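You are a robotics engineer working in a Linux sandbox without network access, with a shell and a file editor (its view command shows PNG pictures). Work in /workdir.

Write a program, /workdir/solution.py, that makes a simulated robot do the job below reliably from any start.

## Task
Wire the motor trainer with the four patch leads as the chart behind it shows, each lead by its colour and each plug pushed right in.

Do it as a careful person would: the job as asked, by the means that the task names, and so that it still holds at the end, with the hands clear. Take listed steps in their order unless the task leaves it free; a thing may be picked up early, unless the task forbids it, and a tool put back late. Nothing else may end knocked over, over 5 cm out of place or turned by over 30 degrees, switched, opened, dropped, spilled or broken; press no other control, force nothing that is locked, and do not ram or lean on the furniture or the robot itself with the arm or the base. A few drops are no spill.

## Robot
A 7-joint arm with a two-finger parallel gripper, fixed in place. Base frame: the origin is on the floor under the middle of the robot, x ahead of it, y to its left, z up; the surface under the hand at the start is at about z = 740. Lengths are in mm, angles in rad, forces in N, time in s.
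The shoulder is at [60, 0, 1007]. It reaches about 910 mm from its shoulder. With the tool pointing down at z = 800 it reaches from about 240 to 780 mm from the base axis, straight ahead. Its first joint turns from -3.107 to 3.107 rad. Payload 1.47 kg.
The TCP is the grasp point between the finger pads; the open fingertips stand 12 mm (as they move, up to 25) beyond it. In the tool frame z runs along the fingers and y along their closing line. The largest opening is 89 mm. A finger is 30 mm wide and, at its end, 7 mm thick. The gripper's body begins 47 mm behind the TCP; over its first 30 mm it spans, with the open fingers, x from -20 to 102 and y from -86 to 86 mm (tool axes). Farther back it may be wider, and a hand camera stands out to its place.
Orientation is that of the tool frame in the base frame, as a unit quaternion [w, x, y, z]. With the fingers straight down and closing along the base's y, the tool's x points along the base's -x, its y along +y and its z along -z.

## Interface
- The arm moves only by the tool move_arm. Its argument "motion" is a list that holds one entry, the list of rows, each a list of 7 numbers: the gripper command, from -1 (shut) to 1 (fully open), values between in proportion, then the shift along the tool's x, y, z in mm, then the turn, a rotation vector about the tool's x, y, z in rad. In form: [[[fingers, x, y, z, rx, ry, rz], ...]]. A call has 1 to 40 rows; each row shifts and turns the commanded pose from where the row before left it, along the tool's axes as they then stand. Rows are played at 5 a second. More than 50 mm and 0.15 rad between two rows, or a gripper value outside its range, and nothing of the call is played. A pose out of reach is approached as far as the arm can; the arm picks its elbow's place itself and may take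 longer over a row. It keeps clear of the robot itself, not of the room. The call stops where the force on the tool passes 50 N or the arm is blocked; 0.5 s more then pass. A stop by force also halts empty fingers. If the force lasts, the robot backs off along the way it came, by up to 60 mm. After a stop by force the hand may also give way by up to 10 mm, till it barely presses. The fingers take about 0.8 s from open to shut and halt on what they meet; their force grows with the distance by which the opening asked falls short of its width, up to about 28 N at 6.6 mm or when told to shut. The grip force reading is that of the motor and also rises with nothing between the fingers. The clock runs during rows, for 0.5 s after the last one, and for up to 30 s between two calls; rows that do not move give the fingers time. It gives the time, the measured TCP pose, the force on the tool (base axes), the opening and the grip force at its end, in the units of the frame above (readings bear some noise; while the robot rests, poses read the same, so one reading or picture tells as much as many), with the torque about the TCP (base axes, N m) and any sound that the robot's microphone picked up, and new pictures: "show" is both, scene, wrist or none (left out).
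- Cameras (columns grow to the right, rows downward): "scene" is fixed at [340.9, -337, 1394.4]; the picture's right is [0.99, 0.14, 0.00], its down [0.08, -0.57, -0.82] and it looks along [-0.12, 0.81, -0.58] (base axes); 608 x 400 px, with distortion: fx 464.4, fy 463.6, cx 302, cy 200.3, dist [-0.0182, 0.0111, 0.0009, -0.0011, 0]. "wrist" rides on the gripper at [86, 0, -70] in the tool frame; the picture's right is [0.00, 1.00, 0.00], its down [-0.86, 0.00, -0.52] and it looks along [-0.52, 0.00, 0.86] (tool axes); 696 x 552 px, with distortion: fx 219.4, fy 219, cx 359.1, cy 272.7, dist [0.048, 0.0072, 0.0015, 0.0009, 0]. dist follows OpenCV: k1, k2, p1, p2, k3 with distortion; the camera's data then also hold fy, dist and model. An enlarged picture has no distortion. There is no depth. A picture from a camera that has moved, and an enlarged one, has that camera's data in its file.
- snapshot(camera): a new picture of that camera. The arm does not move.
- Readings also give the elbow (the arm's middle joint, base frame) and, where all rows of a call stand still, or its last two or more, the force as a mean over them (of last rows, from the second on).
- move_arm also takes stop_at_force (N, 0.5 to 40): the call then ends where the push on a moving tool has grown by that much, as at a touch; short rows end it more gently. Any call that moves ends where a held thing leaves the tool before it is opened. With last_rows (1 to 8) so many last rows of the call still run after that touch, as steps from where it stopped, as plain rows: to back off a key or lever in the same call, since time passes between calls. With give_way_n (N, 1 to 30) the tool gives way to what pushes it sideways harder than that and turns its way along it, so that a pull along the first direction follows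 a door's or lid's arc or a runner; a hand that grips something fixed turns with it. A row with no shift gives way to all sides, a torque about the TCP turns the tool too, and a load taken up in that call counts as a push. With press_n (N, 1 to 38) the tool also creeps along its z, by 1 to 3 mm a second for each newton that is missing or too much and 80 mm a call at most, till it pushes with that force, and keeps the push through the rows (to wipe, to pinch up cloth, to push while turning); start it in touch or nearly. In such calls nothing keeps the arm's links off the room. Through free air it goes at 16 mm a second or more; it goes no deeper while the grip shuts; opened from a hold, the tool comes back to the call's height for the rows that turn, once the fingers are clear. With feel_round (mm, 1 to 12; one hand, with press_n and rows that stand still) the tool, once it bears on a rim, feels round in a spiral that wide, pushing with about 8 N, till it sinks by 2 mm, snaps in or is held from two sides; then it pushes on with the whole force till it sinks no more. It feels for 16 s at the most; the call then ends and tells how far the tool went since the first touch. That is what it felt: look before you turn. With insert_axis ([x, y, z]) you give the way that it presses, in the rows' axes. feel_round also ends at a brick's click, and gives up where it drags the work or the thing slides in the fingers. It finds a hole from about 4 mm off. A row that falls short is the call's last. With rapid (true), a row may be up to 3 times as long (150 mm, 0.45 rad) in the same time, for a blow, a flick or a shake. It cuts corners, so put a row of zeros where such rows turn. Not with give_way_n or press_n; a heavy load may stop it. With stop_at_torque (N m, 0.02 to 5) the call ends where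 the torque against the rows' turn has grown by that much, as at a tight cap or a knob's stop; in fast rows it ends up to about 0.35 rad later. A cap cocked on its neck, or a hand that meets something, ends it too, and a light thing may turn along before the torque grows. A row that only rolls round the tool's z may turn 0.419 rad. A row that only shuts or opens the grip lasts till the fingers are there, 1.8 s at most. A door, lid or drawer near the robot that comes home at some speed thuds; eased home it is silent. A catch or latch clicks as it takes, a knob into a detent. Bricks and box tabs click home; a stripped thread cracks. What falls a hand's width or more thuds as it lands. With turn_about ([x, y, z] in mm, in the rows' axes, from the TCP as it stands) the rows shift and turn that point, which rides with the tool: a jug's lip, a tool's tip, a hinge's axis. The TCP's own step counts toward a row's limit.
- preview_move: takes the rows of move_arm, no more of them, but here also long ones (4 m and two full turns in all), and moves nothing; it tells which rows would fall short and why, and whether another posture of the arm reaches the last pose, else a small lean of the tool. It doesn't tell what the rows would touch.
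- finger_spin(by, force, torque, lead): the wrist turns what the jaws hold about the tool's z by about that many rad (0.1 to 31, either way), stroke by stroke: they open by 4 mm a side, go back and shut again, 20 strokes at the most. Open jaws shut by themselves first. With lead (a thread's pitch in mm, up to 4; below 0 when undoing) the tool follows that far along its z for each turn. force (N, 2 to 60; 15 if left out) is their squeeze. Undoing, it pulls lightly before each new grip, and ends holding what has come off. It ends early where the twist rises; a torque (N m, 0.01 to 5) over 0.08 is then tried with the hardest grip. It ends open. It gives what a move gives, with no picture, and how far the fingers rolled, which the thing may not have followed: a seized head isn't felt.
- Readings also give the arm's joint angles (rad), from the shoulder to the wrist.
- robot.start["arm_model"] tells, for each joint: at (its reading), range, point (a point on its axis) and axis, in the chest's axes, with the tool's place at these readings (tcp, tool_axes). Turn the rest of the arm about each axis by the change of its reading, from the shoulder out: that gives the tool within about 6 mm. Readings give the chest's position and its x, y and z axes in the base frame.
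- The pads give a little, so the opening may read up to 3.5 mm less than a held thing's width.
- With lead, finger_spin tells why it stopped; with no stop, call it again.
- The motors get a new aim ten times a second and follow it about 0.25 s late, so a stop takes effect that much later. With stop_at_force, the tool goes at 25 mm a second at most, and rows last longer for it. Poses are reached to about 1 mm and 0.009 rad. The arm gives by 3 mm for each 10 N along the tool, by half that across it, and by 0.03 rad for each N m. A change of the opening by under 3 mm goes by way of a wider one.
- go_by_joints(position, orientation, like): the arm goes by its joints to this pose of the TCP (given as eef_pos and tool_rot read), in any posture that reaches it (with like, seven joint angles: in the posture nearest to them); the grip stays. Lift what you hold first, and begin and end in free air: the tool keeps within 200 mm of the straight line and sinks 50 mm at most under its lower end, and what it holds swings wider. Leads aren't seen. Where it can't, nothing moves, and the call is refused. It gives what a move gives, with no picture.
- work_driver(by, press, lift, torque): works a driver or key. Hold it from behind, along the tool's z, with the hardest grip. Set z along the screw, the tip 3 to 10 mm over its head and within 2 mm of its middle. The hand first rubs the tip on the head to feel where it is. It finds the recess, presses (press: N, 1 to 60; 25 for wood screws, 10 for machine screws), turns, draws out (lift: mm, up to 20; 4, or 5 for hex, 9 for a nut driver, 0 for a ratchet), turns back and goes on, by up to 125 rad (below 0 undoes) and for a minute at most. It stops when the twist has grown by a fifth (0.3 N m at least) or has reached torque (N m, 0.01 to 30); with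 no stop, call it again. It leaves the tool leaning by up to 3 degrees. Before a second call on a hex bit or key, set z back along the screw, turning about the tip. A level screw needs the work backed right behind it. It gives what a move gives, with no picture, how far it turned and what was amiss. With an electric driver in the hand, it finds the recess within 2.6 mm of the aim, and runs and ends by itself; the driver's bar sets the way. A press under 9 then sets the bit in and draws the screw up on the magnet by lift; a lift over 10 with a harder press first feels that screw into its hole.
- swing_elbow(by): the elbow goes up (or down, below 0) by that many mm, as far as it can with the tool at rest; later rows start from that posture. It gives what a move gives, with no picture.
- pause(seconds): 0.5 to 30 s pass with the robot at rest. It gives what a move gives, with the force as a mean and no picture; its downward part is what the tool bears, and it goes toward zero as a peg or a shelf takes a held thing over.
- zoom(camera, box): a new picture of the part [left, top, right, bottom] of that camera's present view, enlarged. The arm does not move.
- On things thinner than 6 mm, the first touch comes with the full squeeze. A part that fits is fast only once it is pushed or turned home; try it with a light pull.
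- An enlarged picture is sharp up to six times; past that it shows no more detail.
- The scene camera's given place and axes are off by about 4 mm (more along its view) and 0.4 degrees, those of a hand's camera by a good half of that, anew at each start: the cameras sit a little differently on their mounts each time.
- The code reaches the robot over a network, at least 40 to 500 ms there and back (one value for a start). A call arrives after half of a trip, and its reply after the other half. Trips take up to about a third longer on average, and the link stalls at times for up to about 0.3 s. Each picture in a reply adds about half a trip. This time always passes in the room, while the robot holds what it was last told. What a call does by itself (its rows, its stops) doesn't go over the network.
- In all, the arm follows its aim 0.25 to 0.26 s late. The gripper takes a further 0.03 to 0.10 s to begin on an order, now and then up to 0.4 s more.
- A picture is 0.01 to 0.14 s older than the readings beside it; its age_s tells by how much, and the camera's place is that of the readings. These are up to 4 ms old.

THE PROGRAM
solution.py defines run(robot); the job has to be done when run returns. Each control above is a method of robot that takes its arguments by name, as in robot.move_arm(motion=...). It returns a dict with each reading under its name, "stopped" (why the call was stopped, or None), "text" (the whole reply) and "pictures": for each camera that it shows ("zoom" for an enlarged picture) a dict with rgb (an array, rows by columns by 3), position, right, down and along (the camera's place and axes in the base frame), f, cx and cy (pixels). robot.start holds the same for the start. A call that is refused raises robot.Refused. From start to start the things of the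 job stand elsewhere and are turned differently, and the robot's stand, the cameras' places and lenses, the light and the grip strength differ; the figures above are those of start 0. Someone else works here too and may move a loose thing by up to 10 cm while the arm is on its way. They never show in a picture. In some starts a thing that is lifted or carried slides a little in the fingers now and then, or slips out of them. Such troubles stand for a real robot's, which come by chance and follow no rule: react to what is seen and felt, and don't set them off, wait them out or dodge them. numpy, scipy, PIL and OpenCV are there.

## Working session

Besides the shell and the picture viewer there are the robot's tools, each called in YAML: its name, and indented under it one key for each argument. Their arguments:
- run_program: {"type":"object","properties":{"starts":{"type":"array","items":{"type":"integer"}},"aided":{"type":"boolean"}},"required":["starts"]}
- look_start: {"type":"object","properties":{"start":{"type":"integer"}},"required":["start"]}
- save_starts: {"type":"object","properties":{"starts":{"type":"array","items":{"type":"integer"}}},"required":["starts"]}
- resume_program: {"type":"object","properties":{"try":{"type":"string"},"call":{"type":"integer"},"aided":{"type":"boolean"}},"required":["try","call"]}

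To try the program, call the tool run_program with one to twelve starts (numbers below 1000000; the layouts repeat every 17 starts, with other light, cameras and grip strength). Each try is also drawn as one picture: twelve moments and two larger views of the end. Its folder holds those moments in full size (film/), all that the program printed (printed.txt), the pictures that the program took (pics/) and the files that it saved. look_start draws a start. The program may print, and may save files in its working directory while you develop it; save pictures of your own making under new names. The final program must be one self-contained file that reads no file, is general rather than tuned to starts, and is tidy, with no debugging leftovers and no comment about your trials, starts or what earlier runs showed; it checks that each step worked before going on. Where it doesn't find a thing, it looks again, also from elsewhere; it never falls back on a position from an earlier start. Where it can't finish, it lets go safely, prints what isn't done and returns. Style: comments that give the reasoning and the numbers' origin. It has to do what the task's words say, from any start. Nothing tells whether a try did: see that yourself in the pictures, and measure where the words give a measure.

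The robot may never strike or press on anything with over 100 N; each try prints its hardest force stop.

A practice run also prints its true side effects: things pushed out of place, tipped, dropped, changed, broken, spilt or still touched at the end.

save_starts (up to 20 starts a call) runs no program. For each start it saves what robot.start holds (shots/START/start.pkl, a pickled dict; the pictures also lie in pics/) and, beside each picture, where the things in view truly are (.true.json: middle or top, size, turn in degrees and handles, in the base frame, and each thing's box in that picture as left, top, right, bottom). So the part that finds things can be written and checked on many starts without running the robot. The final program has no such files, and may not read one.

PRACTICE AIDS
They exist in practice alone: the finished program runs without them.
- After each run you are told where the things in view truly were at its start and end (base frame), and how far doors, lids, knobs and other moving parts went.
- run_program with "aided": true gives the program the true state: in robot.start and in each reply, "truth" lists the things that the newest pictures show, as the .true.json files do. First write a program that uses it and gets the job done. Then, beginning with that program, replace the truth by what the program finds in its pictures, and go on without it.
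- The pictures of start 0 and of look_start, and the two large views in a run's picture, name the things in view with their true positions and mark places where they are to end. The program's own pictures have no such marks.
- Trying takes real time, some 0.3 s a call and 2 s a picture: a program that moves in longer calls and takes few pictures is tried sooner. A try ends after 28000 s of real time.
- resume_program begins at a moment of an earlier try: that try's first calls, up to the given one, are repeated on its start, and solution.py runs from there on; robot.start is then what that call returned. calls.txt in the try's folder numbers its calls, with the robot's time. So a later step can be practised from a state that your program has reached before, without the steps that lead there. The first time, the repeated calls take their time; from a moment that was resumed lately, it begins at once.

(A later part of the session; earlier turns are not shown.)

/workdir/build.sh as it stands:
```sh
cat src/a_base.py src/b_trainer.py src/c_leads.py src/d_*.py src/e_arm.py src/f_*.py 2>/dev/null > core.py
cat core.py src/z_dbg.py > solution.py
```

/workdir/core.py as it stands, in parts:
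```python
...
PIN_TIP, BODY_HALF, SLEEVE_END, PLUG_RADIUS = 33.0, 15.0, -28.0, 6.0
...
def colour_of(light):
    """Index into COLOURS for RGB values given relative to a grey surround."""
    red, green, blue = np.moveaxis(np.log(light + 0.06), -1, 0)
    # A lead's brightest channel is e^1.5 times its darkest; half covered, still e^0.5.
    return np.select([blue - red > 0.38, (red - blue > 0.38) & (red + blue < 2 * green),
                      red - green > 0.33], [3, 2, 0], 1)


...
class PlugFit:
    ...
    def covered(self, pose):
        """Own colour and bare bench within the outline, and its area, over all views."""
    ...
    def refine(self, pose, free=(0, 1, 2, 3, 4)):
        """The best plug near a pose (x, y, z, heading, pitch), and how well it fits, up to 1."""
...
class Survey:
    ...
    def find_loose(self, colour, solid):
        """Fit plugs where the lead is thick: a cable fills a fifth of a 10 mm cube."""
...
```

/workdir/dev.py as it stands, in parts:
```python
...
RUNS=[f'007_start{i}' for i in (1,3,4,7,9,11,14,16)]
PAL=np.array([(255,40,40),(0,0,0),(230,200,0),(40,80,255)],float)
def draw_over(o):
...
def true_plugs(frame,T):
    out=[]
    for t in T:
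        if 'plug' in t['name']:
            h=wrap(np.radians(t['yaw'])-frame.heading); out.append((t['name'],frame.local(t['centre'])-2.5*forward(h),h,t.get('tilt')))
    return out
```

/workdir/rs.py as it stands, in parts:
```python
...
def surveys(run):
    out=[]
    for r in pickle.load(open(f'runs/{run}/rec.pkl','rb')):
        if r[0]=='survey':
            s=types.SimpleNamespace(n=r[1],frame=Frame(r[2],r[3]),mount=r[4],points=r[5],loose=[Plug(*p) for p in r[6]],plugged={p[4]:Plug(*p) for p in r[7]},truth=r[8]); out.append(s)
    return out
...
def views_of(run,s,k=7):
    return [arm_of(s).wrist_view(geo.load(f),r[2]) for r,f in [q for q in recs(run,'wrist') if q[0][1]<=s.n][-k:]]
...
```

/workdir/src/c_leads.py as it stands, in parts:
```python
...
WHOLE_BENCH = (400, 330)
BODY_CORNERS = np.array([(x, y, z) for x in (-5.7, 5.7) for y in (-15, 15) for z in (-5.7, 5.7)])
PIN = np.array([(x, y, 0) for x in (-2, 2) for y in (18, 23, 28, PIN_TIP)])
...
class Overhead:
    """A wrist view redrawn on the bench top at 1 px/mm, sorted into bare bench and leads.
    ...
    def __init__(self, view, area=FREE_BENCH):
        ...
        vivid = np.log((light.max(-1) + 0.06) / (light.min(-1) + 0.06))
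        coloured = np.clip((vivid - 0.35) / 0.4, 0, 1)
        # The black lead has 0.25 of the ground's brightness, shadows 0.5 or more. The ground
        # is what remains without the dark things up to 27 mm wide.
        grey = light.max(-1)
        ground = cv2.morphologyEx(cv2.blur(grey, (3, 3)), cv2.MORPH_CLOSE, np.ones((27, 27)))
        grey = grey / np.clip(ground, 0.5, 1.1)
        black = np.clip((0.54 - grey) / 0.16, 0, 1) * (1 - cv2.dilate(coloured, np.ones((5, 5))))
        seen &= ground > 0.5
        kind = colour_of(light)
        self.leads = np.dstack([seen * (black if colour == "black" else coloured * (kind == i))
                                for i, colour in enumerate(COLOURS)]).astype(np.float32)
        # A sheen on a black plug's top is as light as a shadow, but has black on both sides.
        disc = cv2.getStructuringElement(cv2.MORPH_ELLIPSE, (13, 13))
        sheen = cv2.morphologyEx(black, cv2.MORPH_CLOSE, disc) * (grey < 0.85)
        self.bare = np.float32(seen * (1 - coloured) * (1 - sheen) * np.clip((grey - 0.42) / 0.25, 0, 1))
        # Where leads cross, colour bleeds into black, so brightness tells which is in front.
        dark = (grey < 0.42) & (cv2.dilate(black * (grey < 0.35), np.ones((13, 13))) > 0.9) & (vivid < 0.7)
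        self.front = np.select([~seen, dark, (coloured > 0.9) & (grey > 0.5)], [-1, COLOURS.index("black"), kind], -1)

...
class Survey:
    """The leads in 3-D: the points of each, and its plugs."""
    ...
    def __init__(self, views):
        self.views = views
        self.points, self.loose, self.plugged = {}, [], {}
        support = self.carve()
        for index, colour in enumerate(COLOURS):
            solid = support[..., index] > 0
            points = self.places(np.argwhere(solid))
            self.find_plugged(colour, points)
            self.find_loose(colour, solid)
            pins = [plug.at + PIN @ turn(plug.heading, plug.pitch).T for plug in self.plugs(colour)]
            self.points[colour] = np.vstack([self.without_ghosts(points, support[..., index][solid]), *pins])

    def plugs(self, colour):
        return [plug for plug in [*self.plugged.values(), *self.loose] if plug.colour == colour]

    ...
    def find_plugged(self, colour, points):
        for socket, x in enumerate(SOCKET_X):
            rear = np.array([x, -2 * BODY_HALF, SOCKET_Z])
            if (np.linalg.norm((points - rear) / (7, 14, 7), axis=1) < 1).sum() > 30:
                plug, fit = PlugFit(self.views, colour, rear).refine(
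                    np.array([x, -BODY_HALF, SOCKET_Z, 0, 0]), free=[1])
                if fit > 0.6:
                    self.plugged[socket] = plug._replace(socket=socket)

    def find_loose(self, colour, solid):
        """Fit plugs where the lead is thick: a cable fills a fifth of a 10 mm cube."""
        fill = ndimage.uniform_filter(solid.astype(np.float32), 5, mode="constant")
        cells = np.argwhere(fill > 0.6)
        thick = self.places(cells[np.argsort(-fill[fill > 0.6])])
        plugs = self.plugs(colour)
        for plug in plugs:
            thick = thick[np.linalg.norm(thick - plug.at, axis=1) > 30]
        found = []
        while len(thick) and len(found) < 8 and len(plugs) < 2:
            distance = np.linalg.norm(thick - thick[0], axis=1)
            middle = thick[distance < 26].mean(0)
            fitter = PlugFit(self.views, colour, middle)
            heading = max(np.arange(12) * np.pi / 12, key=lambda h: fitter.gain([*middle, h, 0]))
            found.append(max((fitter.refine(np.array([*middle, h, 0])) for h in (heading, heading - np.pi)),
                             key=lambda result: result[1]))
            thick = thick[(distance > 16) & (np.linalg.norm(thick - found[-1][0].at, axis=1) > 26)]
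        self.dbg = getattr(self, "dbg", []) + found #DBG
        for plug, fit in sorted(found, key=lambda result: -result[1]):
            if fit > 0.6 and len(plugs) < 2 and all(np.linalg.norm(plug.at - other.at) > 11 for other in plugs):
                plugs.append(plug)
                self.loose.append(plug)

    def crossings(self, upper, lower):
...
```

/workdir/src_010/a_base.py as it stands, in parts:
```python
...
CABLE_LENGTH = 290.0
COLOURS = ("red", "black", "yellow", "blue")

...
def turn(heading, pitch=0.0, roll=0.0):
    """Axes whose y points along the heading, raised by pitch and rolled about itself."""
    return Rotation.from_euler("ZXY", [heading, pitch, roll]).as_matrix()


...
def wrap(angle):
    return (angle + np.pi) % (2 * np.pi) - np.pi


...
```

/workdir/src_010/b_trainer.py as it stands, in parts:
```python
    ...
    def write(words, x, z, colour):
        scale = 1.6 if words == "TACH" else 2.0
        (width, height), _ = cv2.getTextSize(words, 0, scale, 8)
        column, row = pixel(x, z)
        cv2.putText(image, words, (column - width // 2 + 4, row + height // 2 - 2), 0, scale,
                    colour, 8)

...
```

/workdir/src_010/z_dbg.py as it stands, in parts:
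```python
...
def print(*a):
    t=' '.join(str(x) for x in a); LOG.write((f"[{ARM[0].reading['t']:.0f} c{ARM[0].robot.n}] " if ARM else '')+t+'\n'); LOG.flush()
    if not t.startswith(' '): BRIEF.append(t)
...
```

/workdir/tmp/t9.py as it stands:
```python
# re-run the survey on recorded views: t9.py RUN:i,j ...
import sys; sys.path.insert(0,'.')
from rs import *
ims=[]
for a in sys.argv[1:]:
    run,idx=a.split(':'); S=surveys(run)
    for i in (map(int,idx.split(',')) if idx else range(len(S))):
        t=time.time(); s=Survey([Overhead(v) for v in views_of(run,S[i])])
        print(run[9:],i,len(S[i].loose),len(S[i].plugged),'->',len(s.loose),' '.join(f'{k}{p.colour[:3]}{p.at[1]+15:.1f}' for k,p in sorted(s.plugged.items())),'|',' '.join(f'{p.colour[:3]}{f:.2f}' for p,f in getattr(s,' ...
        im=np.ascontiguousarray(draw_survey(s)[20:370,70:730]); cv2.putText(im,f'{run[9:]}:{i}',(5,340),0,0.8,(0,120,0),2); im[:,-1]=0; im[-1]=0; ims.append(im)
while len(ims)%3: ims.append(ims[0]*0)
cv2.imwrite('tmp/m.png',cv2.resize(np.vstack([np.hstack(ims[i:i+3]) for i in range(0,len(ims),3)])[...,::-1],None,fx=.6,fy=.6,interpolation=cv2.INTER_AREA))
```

View /workdir/tmp/m.png

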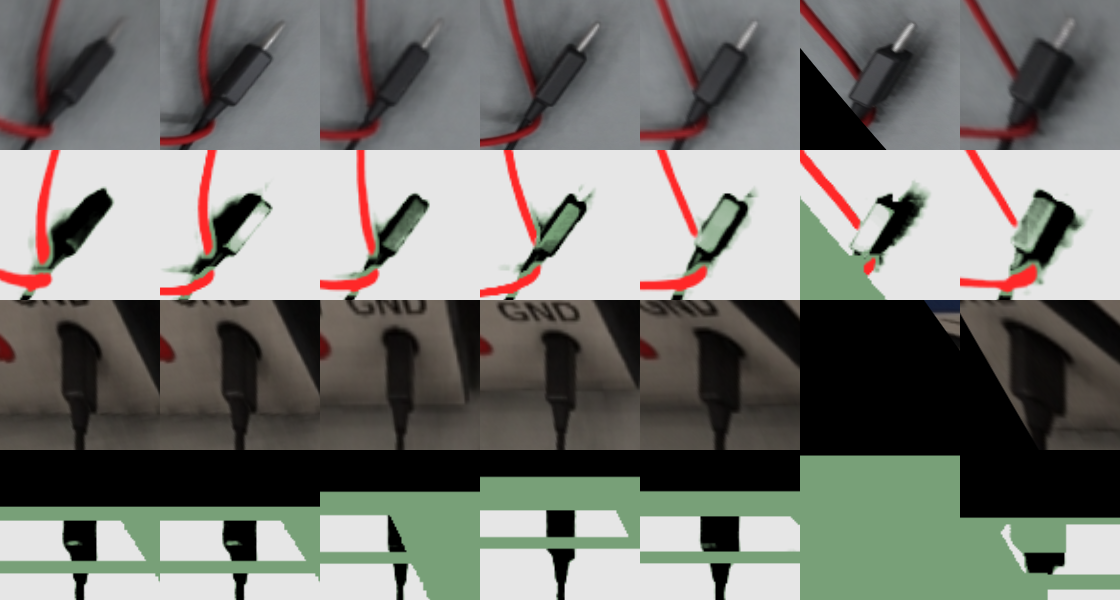

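```bash
cd /workdir; cat > ed.py <<'E'
def sub(f,a,b):
    f={'a':'src/a_base.py','b':'src/b_trainer.py','c':'src/c_leads.py','d':'src/d_plan.py','e':'src/e_arm.py','f':'src/f_job.py','z':'src/z_dbg.py'}.get(f,f)
    s=open(f).read(); assert s.count(a)==1,(f,a,s.count(a)); open(f,'w').write(s.replace(a,b))
E
python - <<'E'
from ed import sub
sub('c','''                if fit > 0.6:
                    self.plugged''','''                if fit > GOOD_FIT:
                    self.plugged''')
sub('c','''            if fit > 0.6 and len(plugs) < 2 and all(np.linalg.norm(plug.at - other.at) > 11 for other in plugs):
                plugs.append(plug)
                self.loose.append(plug)
''','''            apart = all(np.linalg.norm(plug.at - other.at) > 11
                        for other in [*self.plugged.values(), *self.loose])
            if fit > GOOD_FIT and apart and len(self.plugs(colour)) < 2:
                self.loose.append(plug)
''')
sub('c','''        for index, colour in enumerate(COLOURS):
            solid''','''        for index, colour in enumerate(COLOURS):
            solid''')
sub('a','COLOURS = ("red", "black", "yellow", "blue")','COLOURS = ("red", "yellow", "blue", "black")     # black last: the others\' shadows mimic it')
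sub('c','BODY_CORNERS =','GOOD_FIT = 0.4                  # a plug in plain view fits with 0.9, a mere cable below 0\nBODY_CORNERS =')
sub('dev.py','[(255,40,40),(0,0,0),(230,200,0),(40,80,255)]','[(255,40,40),(230,200,0),(40,80,255),(0,0,0)]')
E
sh build.sh; cat > tmp/ev.py <<'E'
# surveys against truth: ev.py RUN...
import sys; sys.path.insert(0,'.')
from rs import *
from multiprocessing import Pool
cv2.setNumThreads(1)
def one(a):
    run,i=a; S=surveys(run)[i]; s=Survey([Overhead(v) for v in views_of(run,S)])
    T=[t for t in true_plugs(S.frame,[t for T in S.truth for t in T]) if 'patch' in t[0]]
    P=s.loose+list(s.plugged.values()); out=[]; E=[]
    if len(P)!=8: out.append(f'N{len(P)}')
    for p in P:
        c=[t for t in T if p.colour in t[0]]
        if not c: continue
        t=min(c,key=lambda t:np.linalg.norm(t[1]-p.at)); d=(p.at-t[1])@turn(t[2]); dh=wrap(p.heading-t[2])
        if p.socket is None: E.append([*d,dh])
        seated=abs(t[1][2]-42)<2 and t[1][1]>-22
        if np.linalg.norm(d)>4.5 or abs(dh)>.2 or seated!=(p.socket is not None): out.append(f'{p.colour} {np.round(p.at)} d{np.round(d)} {dh:.2f} {p.socket}')
    return run,i,out,E
J=[(r,i) for r in sys.argv[1:] for i in range(len(surveys(r)))]; E=[]
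for run,i,out,e in Pool(2).imap(one,J):
    E+=e
    if out: print(run,i,out)
print(len(J),np.round(np.median(E,0),2),np.round(np.percentile(np.abs(E),95,axis=0),2))
E
OMP_NUM_THREADS=1 OPENBLAS_NUM_THREADS=1 python tmp/ev.py 010_start17 010_start18 010_start19 010_start22 010_start23 010_start26
```

```text
010_start17 0 ['N6', 'blue [ 174. -114.    5.] d[ 73. -54.  -0.] 0.58 None', 'blue [247. -61.   5.] d[148.  -5.  -0.] 0.57 None']
010_start17 1 ['N6', 'blue [ 174. -114.    5.] d[ 73. -54.  -0.] 0.58 None', 'blue [247. -61.   5.] d[148.  -5.  -0.] 0.55 None']
010_start17 2 ['N6', 'blue [ 174. -114.    5.] d[ 73. -54.  -0.] 0.58 None', 'blue [247. -61.   5.] d[148.  -5.  -0.] 0.56 None']
010_start17 3 ['N6', 'blue [ 174. -114.    5.] d[ 73. -54.  -0.] 0.58 None', 'blue [247. -61.   5.] d[148.  -5.  -0.] 0.55 None']
010_start17 4 ['N6', 'blue [ 174. -114.    5.] d[ 72. -54.  -0.] 0.58 None', 'blue [247. -61.   5.] d[148.  -5.  -0.] 0.57 None']
010_start17 5 ['N6', 'blue [ 174. -114.    5.] d[ 73. -54.  -0.] 0.58 None', 'blue [247. -61.   5.] d[149.  -5.  -0.] 0.58 None']
010_start17 6 ['N6', 'blue [ 174. -114.    5.] d[ 73. -54.  -0.] 0.59 None', 'blue [247. -61.   5.] d[149.  -5.  -1.] 0.55 None']
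010_start17 7 ['N6', 'red [ 28. -85.   8.] d[ -2. -10.   2.] 3.04 None', 'blue [ 174. -114.    6.] d[ 73. -54.   0.] 0.58 None', 'blue [247. -61.   5.] d[148.  -5.  -0.] 0.55 None']
010_start17 8 ['N6', 'blue [ 174. -114.    5.] d[ 73. -54.  -0.] 0.58 None', 'blue [247. -61.   5.] d[148.  -5.  -1.] 0.54 None']
010_start17 9 ['N6', 'blue [ 174. -114.    6.] d[ 72. -54.  -0.] 0.58 None', 'blue [247. -61.   5.] d[148.  -5.  -1.] 0.56 None']
010_start17 10 ['N6', 'red [ 22. -92.   7.] d[ -2. -12.  -0.] 3.00 None', 'blue [ 174. -114.    5.] d[ 73. -54.  -0.] 0.58 None', 'blue [247. -61.   5.] d[148.  -5.  -1.] 0.55 None']
010_start17 11 ['N6', 'red [ 23. -91.   8.] d[ -3. -12.  -0.] 3.00 None', 'blue [ 174. -114.    5.] d[ 73. -54.  -0.] 0.58 None', 'blue [247. -61.   5.] d[148.  -5.  -1.] 0.55 None']
010_start17 12 ['N6', 'red [ 22. -92.   8.] d[ -3. -13.  -0.] 2.99 None', 'blue [135. -69.   6.] d[36. -7. -0.] -0.05 None', 'blue [195. -16.  42.] d[99. 42. 36.] -0.05 8']
010_start17 13 ['N6', 'red [ 23. -91.   8.] d[ -2. -11.  -0.] 3.00 None', 'blue [ 25. -16.  42.] d[18. 52. 36.] 0.00 5', 'blue [195. -16.  42.] d[99. 43. 36.] -0.05 8']
010_start17 14 ['N6', 'blue [ 25. -17.  42.] d[-45.  -1.   0.] 0.00 5', 'blue [195. -16.  42.] d[125.  -0.   0.] 0.00 8']
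010_start17 15 ['N6', 'blue [ 25. -16.  42.] d[-45.  -0.   0.] 0.00 5', 'blue [195. -16.  42.] d[45.  1.  0.] 0.00 8']
010_start18 0 ['N6', 'blue [ 145. -159.    5.] d[128. -45.   0.] -0.16 None', 'blue [  55. -150.    5.] d[ 40. -30.   0.] -0.17 None']
010_start18 1 ['N6', 'blue [ 155. -151.    5.] d[139. -40.  -0.] -1.09 None', 'blue [ 25. -15.  42.] d[ 21. 106.  37.] -0.09 5']
010_start18 2 ['N6', 'blue [ 25. -16.  42.] d[ 21. 106.  37.] -0.09 5', 'blue [195. -16.  42.] d[190.  91.  37.] -0.09 8']
010_start18 3 ['N6', 'blue [ 25. -16.  42.] d[-114.   11.   37.] 0.49 5', 'blue [195. -16.  42.] d[36. 90. 37.] 0.49 8']
010_start18 4 ['N6', 'blue [ 25. -16.  42.] d[-45.   0.   1.] -0.00 5', 'blue [195. -16.  42.] d[46. 75. 37.] 0.19 8']
010_start18 5 ['N6', 'blue [ 25. -16.  42.] d[-45.   0.   1.] -0.00 5', 'blue [195. -16.  42.] d[44.  0.  1.] -0.00 8']
010_start18 6 ['N6', 'red [-52. -64.   7.] d[-10.   3.   2.] -1.02 None', 'red [-62. -73.   8.] d[ 2. -0.  3.] 2.73 None', 'blue [ 25. -16.  42.] d[-45.   0.   1.] -0.00 5', 'blue [195. -16.  42.] d[44. -0.  1.] -0.00 8']
010_start18 7 ['N6', 'red [-63. -73.   9.] d[ 2. -1.  2.] 2.69 None', 'blue [ 25. -16.  42.] d[-45.   0.   1.] -0.00 5', 'blue [195. -16.  42.] d[44.  0.  1.] -0.00 8']
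010_start18 8 ['N6', 'red [-63. -72.   9.] d[2. 0. 2.] 2.68 None', 'blue [ 25. -16.  42.] d[-45.  -0.   1.] -0.00 5', 'blue [195. -16.  42.] d[44.  0.  1.] -0.00 8']
010_start18 9 ['N6', 'red [-53. -62.   7.] d[-11.   5.   2.] -1.10 None', 'red [-63. -71.   9.] d[ 1. -0.  3.] 2.66 None', 'blue [ 25. -16.  42.] d[-45.   0.   1.] -0.00 5', 'blue [195. -16.  42.] d[44. -0.  1.] -0.00 8']
010_start18 10 ['N6', 'red [-63. -71.   9.] d[ 1. -0.  2.] 2.67 None', 'blue [ 25. -16.  42.] d[-45.   0.   1.] -0.00 5', 'blue [195. -16.  42.] d[44.  0.  1.] -0.00 8']
010_start18 11 ['N6', 'red [-63. -71.   9.] d[ 2. -0.  3.] 2.69 None', 'blue [ 25. -16.  42.] d[-45.  -0.   1.] -0.00 5', 'blue [195. -16.  42.] d[44.  0.  1.] -0.00 8']
010_start18 12 ['N6', 'red [-63. -71.   8.] d[1. 0. 3.] 2.68 None', 'blue [ 25. -16.  42.] d[-45.   0.   1.] -0.00 5', 'blue [195. -16.  42.] d[44. -0.  1.] -0.00 8']
010_start18 13 ['N6', 'red [-53. -62.   7.] d[-11.   5.   2.] -1.11 None', 'red [-63. -71.   9.] d[ 2. -0.  4.] 2.67 None', 'blue [ 25. -16.  42.] d[-45.  -0.   1.] -0.00 5', 'blue [195. -16.  42.] d[44.  0.  1.] -0.00 8']
010_start18 14 ['N6', 'red [-63. -71.   9.] d[ 2. -0.  3.] 2.67 None', 'blue [ 25. -16.  42.] d[-45.   0.   1.] -0.00 5', 'blue [195. -16.  42.] d[44.  0.  1.] -0.00 8']
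010_start18 15 ['N6', 'blue [ 25. -16.  42.] d[-45.   0.   1.] -0.00 5', 'blue [195. -16.  42.] d[44.  0.  1.] -0.00 8']
010_start19 0 ['N6', 'blue [ 231. -118.    5.] d[127. -30.  -1.] 0.69 None', 'blue [ 155. -167.    5.] d[ 58. -87.  -1.] 0.70 None']
010_start19 1 ['N6', 'blue [ 156. -168.    5.] d[ 60. -88.  -1.] 0.68 None', 'blue [ 231. -118.    5.] d[128. -30.  -1.] 0.68 None']
010_start19 2 ['N6', 'blue [ 231. -118.    5.] d[127. -29.  -1.] 0.69 None', 'blue [ 155. -167.    6.] d[ 58. -87.  -1.] 0.70 None']
010_start19 3 ['N6', 'blue [ 231. -118.    5.] d[128. -29.  -2.] 0.67 None', 'blue [ 155. -167.    5.] d[ 58. -87.  -1.] 0.69 None']
010_start19 4 ['N6', 'blue [ 155. -167.    5.] d[ 58. -87.  -1.] 0.71 None', 'blue [ 231. -118.    5.] d[128. -29.  -1.] 0.68 None']
010_start19 5 ['N6', 'blue [ 231. -119.    6.] d[  81. -102.  -37.] 0.58 None', 'blue [ 156. -168.    5.] d[   6. -152.  -37.] 0.57 None']
010_start19 6 ['N6', 'blue [ 231. -118.    5.] d[  81. -102.  -38.] 0.56 None', 'blue [ 155. -167.    6.] d[   5. -151.  -37.] 0.58 None']
010_start19 7 ['N6', 'blue [ 231. -118.    5.] d[  81. -102.  -37.] 0.55 None', 'blue [ 155. -167.    6.] d[   5. -151.  -37.] 0.56 None']
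010_start19 8 ['N6', 'blue [ 156. -168.    5.] d[   6. -152.  -37.] 0.55 None', 'blue [ 231. -118.    5.] d[  81. -102.  -37.] 0.56 None']
010_start19 9 ['N6', 'blue [ 155. -167.    6.] d[   5. -150.  -37.] 0.57 None', 'blue [ 231. -118.    5.] d[  81. -102.  -37.] 0.57 None']
010_start19 10 ['N6', 'blue [ 157. -168.    5.] d[   7. -152.  -38.] 0.56 None', 'blue [ 231. -118.    5.] d[  81. -102.  -37.] 0.56 None']
010_start19 11 ['N6', 'blue [ 155. -167.    6.] d[   8. -150.  -37.] 0.60 None', 'blue [ 231. -118.    5.] d[  83. -101.  -37.] 0.57 None']
010_start19 12 ['N6', 'blue [ 103. -146.    6.] d[  36. -129.  -37.] 0.89 None', 'blue [195. -20.  42.] d[45. -3. -0.] 0.02 8']
010_start19 13 ['N6', 'blue [ 25. -17.  42.] d[-44.  -2.  -0.] 0.02 5', 'blue [195. -21.  42.] d[45. -4. -0.] 0.02 8']
010_start22 0 ['N6', 'blue [255. -91.   5.] d[135. -27.  -1.] 0.33 None', 'blue [ 171. -122.    5.] d[ 50. -57.  -0.] 0.34 None']
010_start22 1 ['N6', 'blue [255. -90.   4.] d[135. -27.  -1.] 0.32 None', 'blue [ 171. -122.    5.] d[ 50. -57.  -0.] 0.35 None']
010_start22 2 ['N6', 'blue [255. -90.   5.] d[134. -27.  -1.] 0.32 None', 'blue [ 170. -122.    5.] d[ 49. -58.  -0.] 0.35 None']
010_start22 3 ['N6', 'blue [255. -90.   5.] d[134. -27.  -1.] 0.32 None', 'blue [ 171. -122.    5.] d[ 50. -58.  -0.] 0.35 None']
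010_start22 4 ['N6', 'blue [255. -90.   5.] d[134. -27.  -1.] 0.32 None', 'blue [ 170. -122.    5.] d[ 49. -58.  -0.] 0.34 None']
010_start22 5 ['N6', 'blue [255. -91.   5.] d[122. -54.  -0.] 0.14 None', 'blue [ 170. -122.    5.] d[ 33. -69.  -0.] 0.17 None']
010_start22 6 ['N6', 'blue [255. -90.   5.] d[105. -74. -37.] 0.33 None', 'blue [ 170. -122.    5.] d[  21. -106.  -36.] 0.37 None']
010_start22 7 ['N6', 'blue [131. -72.   5.] d[-19. -56. -36.] 0.05 None', 'blue [195. -15.  42.] d[45.  1.  1.] 0.00 8']
010_start22 8 ['N6', 'blue [ 25. -15.  42.] d[-45.   6.   1.] 0.00 5', 'blue [195. -15.  42.] d[45.  1.  1.] 0.00 8']
010_start22 9 ['N6', 'blue [ 25. -15.  42.] d[-45.   6.   1.] 0.00 5', 'blue [195. -16.  42.] d[45.  0.  1.] 0.00 8']
010_start22 10 ['N6', 'blue [ 25. -15.  42.] d[-45.   6.   1.] 0.00 5', 'blue [195. -15.  42.] d[45.  1.  1.] 0.00 8']
010_start22 11 ['N6', 'blue [ 25. -16.  42.] d[-45.   5.   1.] 0.00 5', 'blue [195. -16.  42.] d[45.  0.  1.] 0.00 8']
010_start22 12 ['N6', 'blue [ 25. -16.  42.] d[-45.   5.   1.] 0.00 5', 'blue [195. -16.  42.] d[45.  1.  1.] 0.00 8']
010_start22 13 ['N6', 'blue [ 25. -16.  42.] d[-45.   5.   1.] 0.00 5', 'blue [195. -15.  42.] d[45.  1.  1.] 0.00 8']
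010_start22 14 ['N6', 'blue [ 25. -16.  42.] d[-45.   5.   1.] 0.00 5', 'blue [195. -16.  42.] d[45.  1.  1.] 0.00 8']
010_start22 15 ['N6', 'blue [ 25. -15.  42.] d[-45.   5.   1.] 0.00 5', 'blue [195. -15.  42.] d[45.  1.  1.] 0.00 8']
010_start23 0 ['N6', 'blue [ 189. -130.    5.] d[ 48. -87.  -0.] 0.20 None', 'blue [264. -81.   5.] d[137. -70.  -1.] 0.18 None']
010_start23 1 ['N6', 'blue [ 189. -130.    5.] d[ 49. -87.  -1.] 0.20 None', 'blue [264. -81.   5.] d[137. -69.  -1.] 0.18 None']
010_start23 2 ['N6', 'blue [ 189. -130.    5.] d[ 49. -87.  -1.] 0.19 None', 'blue [264. -81.   5.] d[137. -69.  -1.] 0.18 None']
010_start23 3 ['N6', 'blue [ 189. -130.    6.] d[ 48. -87.  -0.] 0.20 None', 'blue [264. -81.   5.] d[137. -70.  -1.] 0.17 None']
010_start23 4 ['N6', 'blue [ 189. -130.    5.] d[ 48. -87.  -1.] 0.20 None', 'blue [264. -81.   5.] d[137. -69.  -1.] 0.17 None']
010_start23 5 ['N6', 'blue [264. -81.   5.] d[114. -65. -37.] 0.56 None', 'blue [ 189. -131.    5.] d[  38. -115.  -37.] 0.58 None']
010_start23 6 ['N6', 'blue [264. -81.   5.] d[114. -65. -37.] 0.56 None', 'blue [ 189. -130.    5.] d[  39. -115.  -36.] 0.59 None']
010_start23 7 ['N6', 'blue [119. -75.   5.] d[-31. -59. -37.] 0.04 None', 'blue [260. -79.   5.] d[110. -64. -37.] -0.34 None']
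010_start23 8 ['N6', 'blue [117. -74.   5.] d[-33. -58. -36.] 0.01 None', 'blue [195. -15.  42.] d[45.  1.  0.] -0.00 8']
010_start23 9 ['N6', 'blue [ 25. -16.  42.] d[-44.   0.   0.] -0.00 5', 'blue [195. -16.  42.] d[45.  0.  0.] -0.00 8']
010_start26 0 ['N6', 'blue [276. -75.   4.] d[172. -14.  -1.] 0.10 None', 'blue [186. -83.   5.] d[ 81. -24.  -0.] 0.11 None']
010_start26 1 ['N6', 'blue [275. -75.   5.] d[171. -15.  -1.] 0.09 None', 'blue [185. -83.   5.] d[ 81. -24.  -0.] 0.11 None']
010_start26 2 ['N6', 'blue [275. -75.   5.] d[171. -15.  -1.] 0.10 None', 'blue [186. -83.   5.] d[ 81. -24.  -1.] 0.09 None']
010_start26 3 ['N6', 'blue [275. -75.   5.] d[171. -15.  -0.] 0.09 None', 'blue [185. -83.   6.] d[ 81. -24.  -0.] 0.11 None']
010_start26 4 ['N6', 'blue [275. -75.   5.] d[171. -15.  -0.] 0.09 None', 'blue [185. -83.   5.] d[ 81. -24.  -0.] 0.09 None']
010_start26 5 ['N6', 'blue [275. -75.   5.] d[171. -15.  -1.] 0.09 None', 'blue [185. -83.   5.] d[ 81. -24.  -0.] 0.10 None']
010_start26 6 ['N6', 'blue [275. -75.   5.] d[171. -15.  -1.] 0.09 None', 'blue [185. -83.   5.] d[ 81. -24.  -0.] 0.10 None']
010_start26 7 ['N6', 'blue [275. -75.   5.] d[125. -59. -36.] 0.12 None', 'blue [185. -83.   5.] d[ 35. -67. -36.] 0.07 None']
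010_start26 8 ['N6', 'blue [276. -75.   4.] d[126. -59. -37.] 0.09 None', 'blue [185. -83.   5.] d[ 35. -67. -37.] 0.08 None']
010_start26 9 ['N6', 'blue [275. -75.   5.] d[125. -59. -37.] 0.07 None', 'blue [185. -83.   5.] d[ 35. -67. -37.] 0.09 None']
010_start26 10 ['N6', 'blue [275. -75.   5.] d[125. -59. -36.] 0.10 None', 'blue [185. -83.   6.] d[ 35. -67. -36.] 0.08 None']
010_start26 11 ['N6', 'blue [275. -75.   5.] d[125. -59. -37.] 0.07 None', 'blue [185. -83.   5.] d[ 35. -67. -36.] 0.08 None']
010_start26 12 ['N6', 'blue [276. -75.   5.] d[126. -59. -37.] 0.09 None', 'blue [185. -83.   5.] d[ 35. -67. -36.] 0.09 None']
010_start26 13 ['N6', 'blue [276. -75.   4.] d[126. -58. -37.] 0.11 None', 'blue [186. -83.   5.] d[ 36. -67. -37.] 0.08 None']
010_start26 14 ['N6', 'blue [275. -75.   5.] d[125. -59. -37.] 0.08 None', 'blue [185. -83.   5.] d[ 35. -67. -36.] 0.07 None']
010_start26 15 ['N6', 'blue [275. -75.   5.] d[125. -59. -37.] 0.07 None', 'blue [186. -83.   5.] d[ 36. -67. -37.] 0.09 None']
88 [ 0.47  0.08 -0.57  0.01] [148.11  95.73  36.72   0.97]
```

```bash
cd /workdir; python - <<'E'
from ed import sub
sub('b','[3, 2, 0], 1)','[2, 1, 0], 3)')
sub('c','''        kind = colour_of(light)
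''','''        self.seen, kind = np.float32(seen), colour_of(light)
''')
sub('c','''            own = cv2.warpAffine(view.leads, shift, (120, 120))[..., COLOURS.index(colour)]
            bare = cv2.warpAffine(view.bare, shift, (120, 120))
            if (own + bare)[45:75, 45:75].mean() > 0.3:
                # Sums along the rows turn a sum over an area into one round its outline.
                self.patches.append((view, middle - 59.5, np.cumsum(np.dstack([own, bare]), 1)))
''','''            leads, bare, seen = (cv2.warpAffine(image, shift, (120, 120))
                                 for image in (view.leads, view.bare, view.seen))
            if seen[45:75, 45:75].mean() > 0.3:
                # Sums along the rows turn a sum over an area into one round its outline.
                sums = np.cumsum(np.dstack([leads[..., COLOURS.index(colour)], bare, seen]), 1)
                self.patches.append((view, middle - 59.5, sums))
''')
sub('c','"""Own colour and bare bench within the outline, and its area, over all views."""','"""The pixels within the outline, over all views: of own colour, bare, and in all."""')
sub('c','''        own, bare, area = self.covered(pose)
        fit = (own - bare) / max(own + bare, 0.5 * area, 1)
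''','''        own, bare, seen = self.covered(pose)
        fit = (own - bare) / max(seen, 150)
''')
sub('c','''    """The sums of an image's channels within a polygon, and its area (Green's theorem)."""''','''    """The sums of an image's channels within a polygon (Green's theorem)."""''')
sub('c','np.dstack([values, points[..., 0]]).mean(1))','values.mean(1))')
sub('c','''            found.append(max((fitter.refine(np.array([*middle, h, 0])) for h in (heading, heading - np.pi)),
                             key=lambda result: result[1]))
''','''            found.append(max((fitter.refine(np.array([*middle, h, 0]))
                              for h in (heading, heading - np.pi)), key=merit))
''')
sub('c','sorted(found, key=lambda result: -result[1])','sorted(found, key=merit, reverse=True)')
sub('c','''    def find_loose(self, colour, solid):
        """Fit plugs where the lead is thick: a cable fills a fifth of a 10 mm cube."""
''','''    def find_loose(self, colour, solid, points):
        """Fit plugs where the lead is thick: a cable fills a fifth of a 10 mm cube."""
        def merit(result):
            # In a crowd an outline also fits back to front; the cable tells which is right.
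            plug, fit = result
            cable = plug.at + (SLEEVE_END - 14) * turn(plug.heading, plug.pitch)[:, 1]
            return fit + 0.15 * (np.linalg.norm(points - cable, axis=1).min() < 5)

''')
sub('c','self.find_loose(colour, solid)','self.find_loose(colour, solid, points)')
E
sh build.sh; OMP_NUM_THREADS=1 OPENBLAS_NUM_THREADS=1 python tmp/ev.py 010_start17 010_start18 010_start19 010_start22 010_start23 010_start26 | cut -c1-200 | tail -25
```

```text
010_start18 13 ['red [-53. -62.   7.] d[-11.   5.   2.] -1.11 None']
010_start19 6 ['yellow [ 158. -168.    0.] d[ 2. -2. -6.] -0.03 None']
010_start23 4 ['N7']
010_start23 5 ['N7']
010_start23 6 ['N7']
010_start23 7 ['N7']
010_start23 8 ['N7']
010_start23 9 ['N7']
88 [ 0.21  0.4  -0.61 -0.  ] [1.2  1.15 1.57 0.03]
```

```bash
cd /workdir; python - <<'E'
from ed import sub
sub('c','''            # In a crowd an outline also fits back to front; the cable tells which is right.
            plug, fit = result
            cable = plug.at + (SLEEVE_END - 14) * turn(plug.heading, plug.pitch)[:, 1]
            return fit + 0.15 * (np.linalg.norm(points - cable, axis=1).min() < 5)
''','''            # In a crowd an outline also fits back to front, or on two cables side by side.
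            # A true plug has its colour behind the sleeve, and none at the pin.
            plug, fit = result
            marks = plug.at + np.outer((-42, 28), turn(plug.heading, plug.pitch)[:, 1])
            behind, ahead = np.linalg.norm(points[:, None] - marks, axis=-1).min(0) < 5
            return fit + 0.15 * behind - 0.15 * ahead
''')
sub('c','GOOD_FIT = 0.4                  # a plug in plain view fits with 0.9, a mere cable below 0','GOOD_FIT = 0.3                  # a plug in plain view fits with 0.9, a mere cable with about 0')
sub('c','* (grey < 0.85)\n','* (grey < 0.85)\n        black = np.maximum(black, 0.5 * sheen * (1 - coloured))\n')
s=open('src/c_leads.py').read()
i=s.index('        # A sheen on'); j=s.index('        self.bare =')
blk=s[i:j]; s=s[:i]+s[j:]
s=s.replace('        seen &= ground > 0.5\n',blk+'        seen &= ground > 0.5\n')
open('src/c_leads.py','w').write(s)
E
sh build.sh; OMP_NUM_THREADS=1 OPENBLAS_NUM_THREADS=1 python tmp/ev.py 010_start17 010_start18 010_start19 010_start22 010_start23 010_start26 | cut -c1-200 | tail -25;  python tmp/t9.py 010_start23:4 010_start17:2,15 010_start18:6
```

```text
010_start18 8 ['red [-53. -63.   7.] d[-11.   4.   2.] -1.08 None']
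010_start18 13 ['red [-53. -62.   7.] d[-11.   5.   2.] -1.11 None']
010_start19 6 ['yellow [ 158. -168.    0.] d[ 2. -2. -6.] -0.03 None']
88 [ 0.2   0.41 -0.62 -0.  ] [1.2  1.15 1.73 0.03]
23 4 5 2 -> 6 1red1.2 3red-0.0 | yel0.89 yel0.90 yel0.88 yel0.90 blu0.83 blu0.83 bla0.90 bla0.40 bla0.88 3.6
17 2 8 0 -> 7 2bla0.9 | red0.88 red0.90 yel0.92 yel0.92 yel0.90 yel0.90 blu0.84 blu0.86 bla0.88 bla0.66 bla0.87 3.9
17 15 1 7 -> 1 1red-1.1 2bla0.6 4bla1.6 5yel-0.7 6blu0.4 7blu0.7 8yel-0.6 | red0.71 1.3
18 6 4 4 -> 4 5yel-0.9 6blu0.4 7blu1.0 8yel-1.5 | red0.91 red0.95 red0.91 red0.93 red0.93 red0.21 bla0.89 bla0.69 bla0.67 bla0.84 bla0.53 4.6
```

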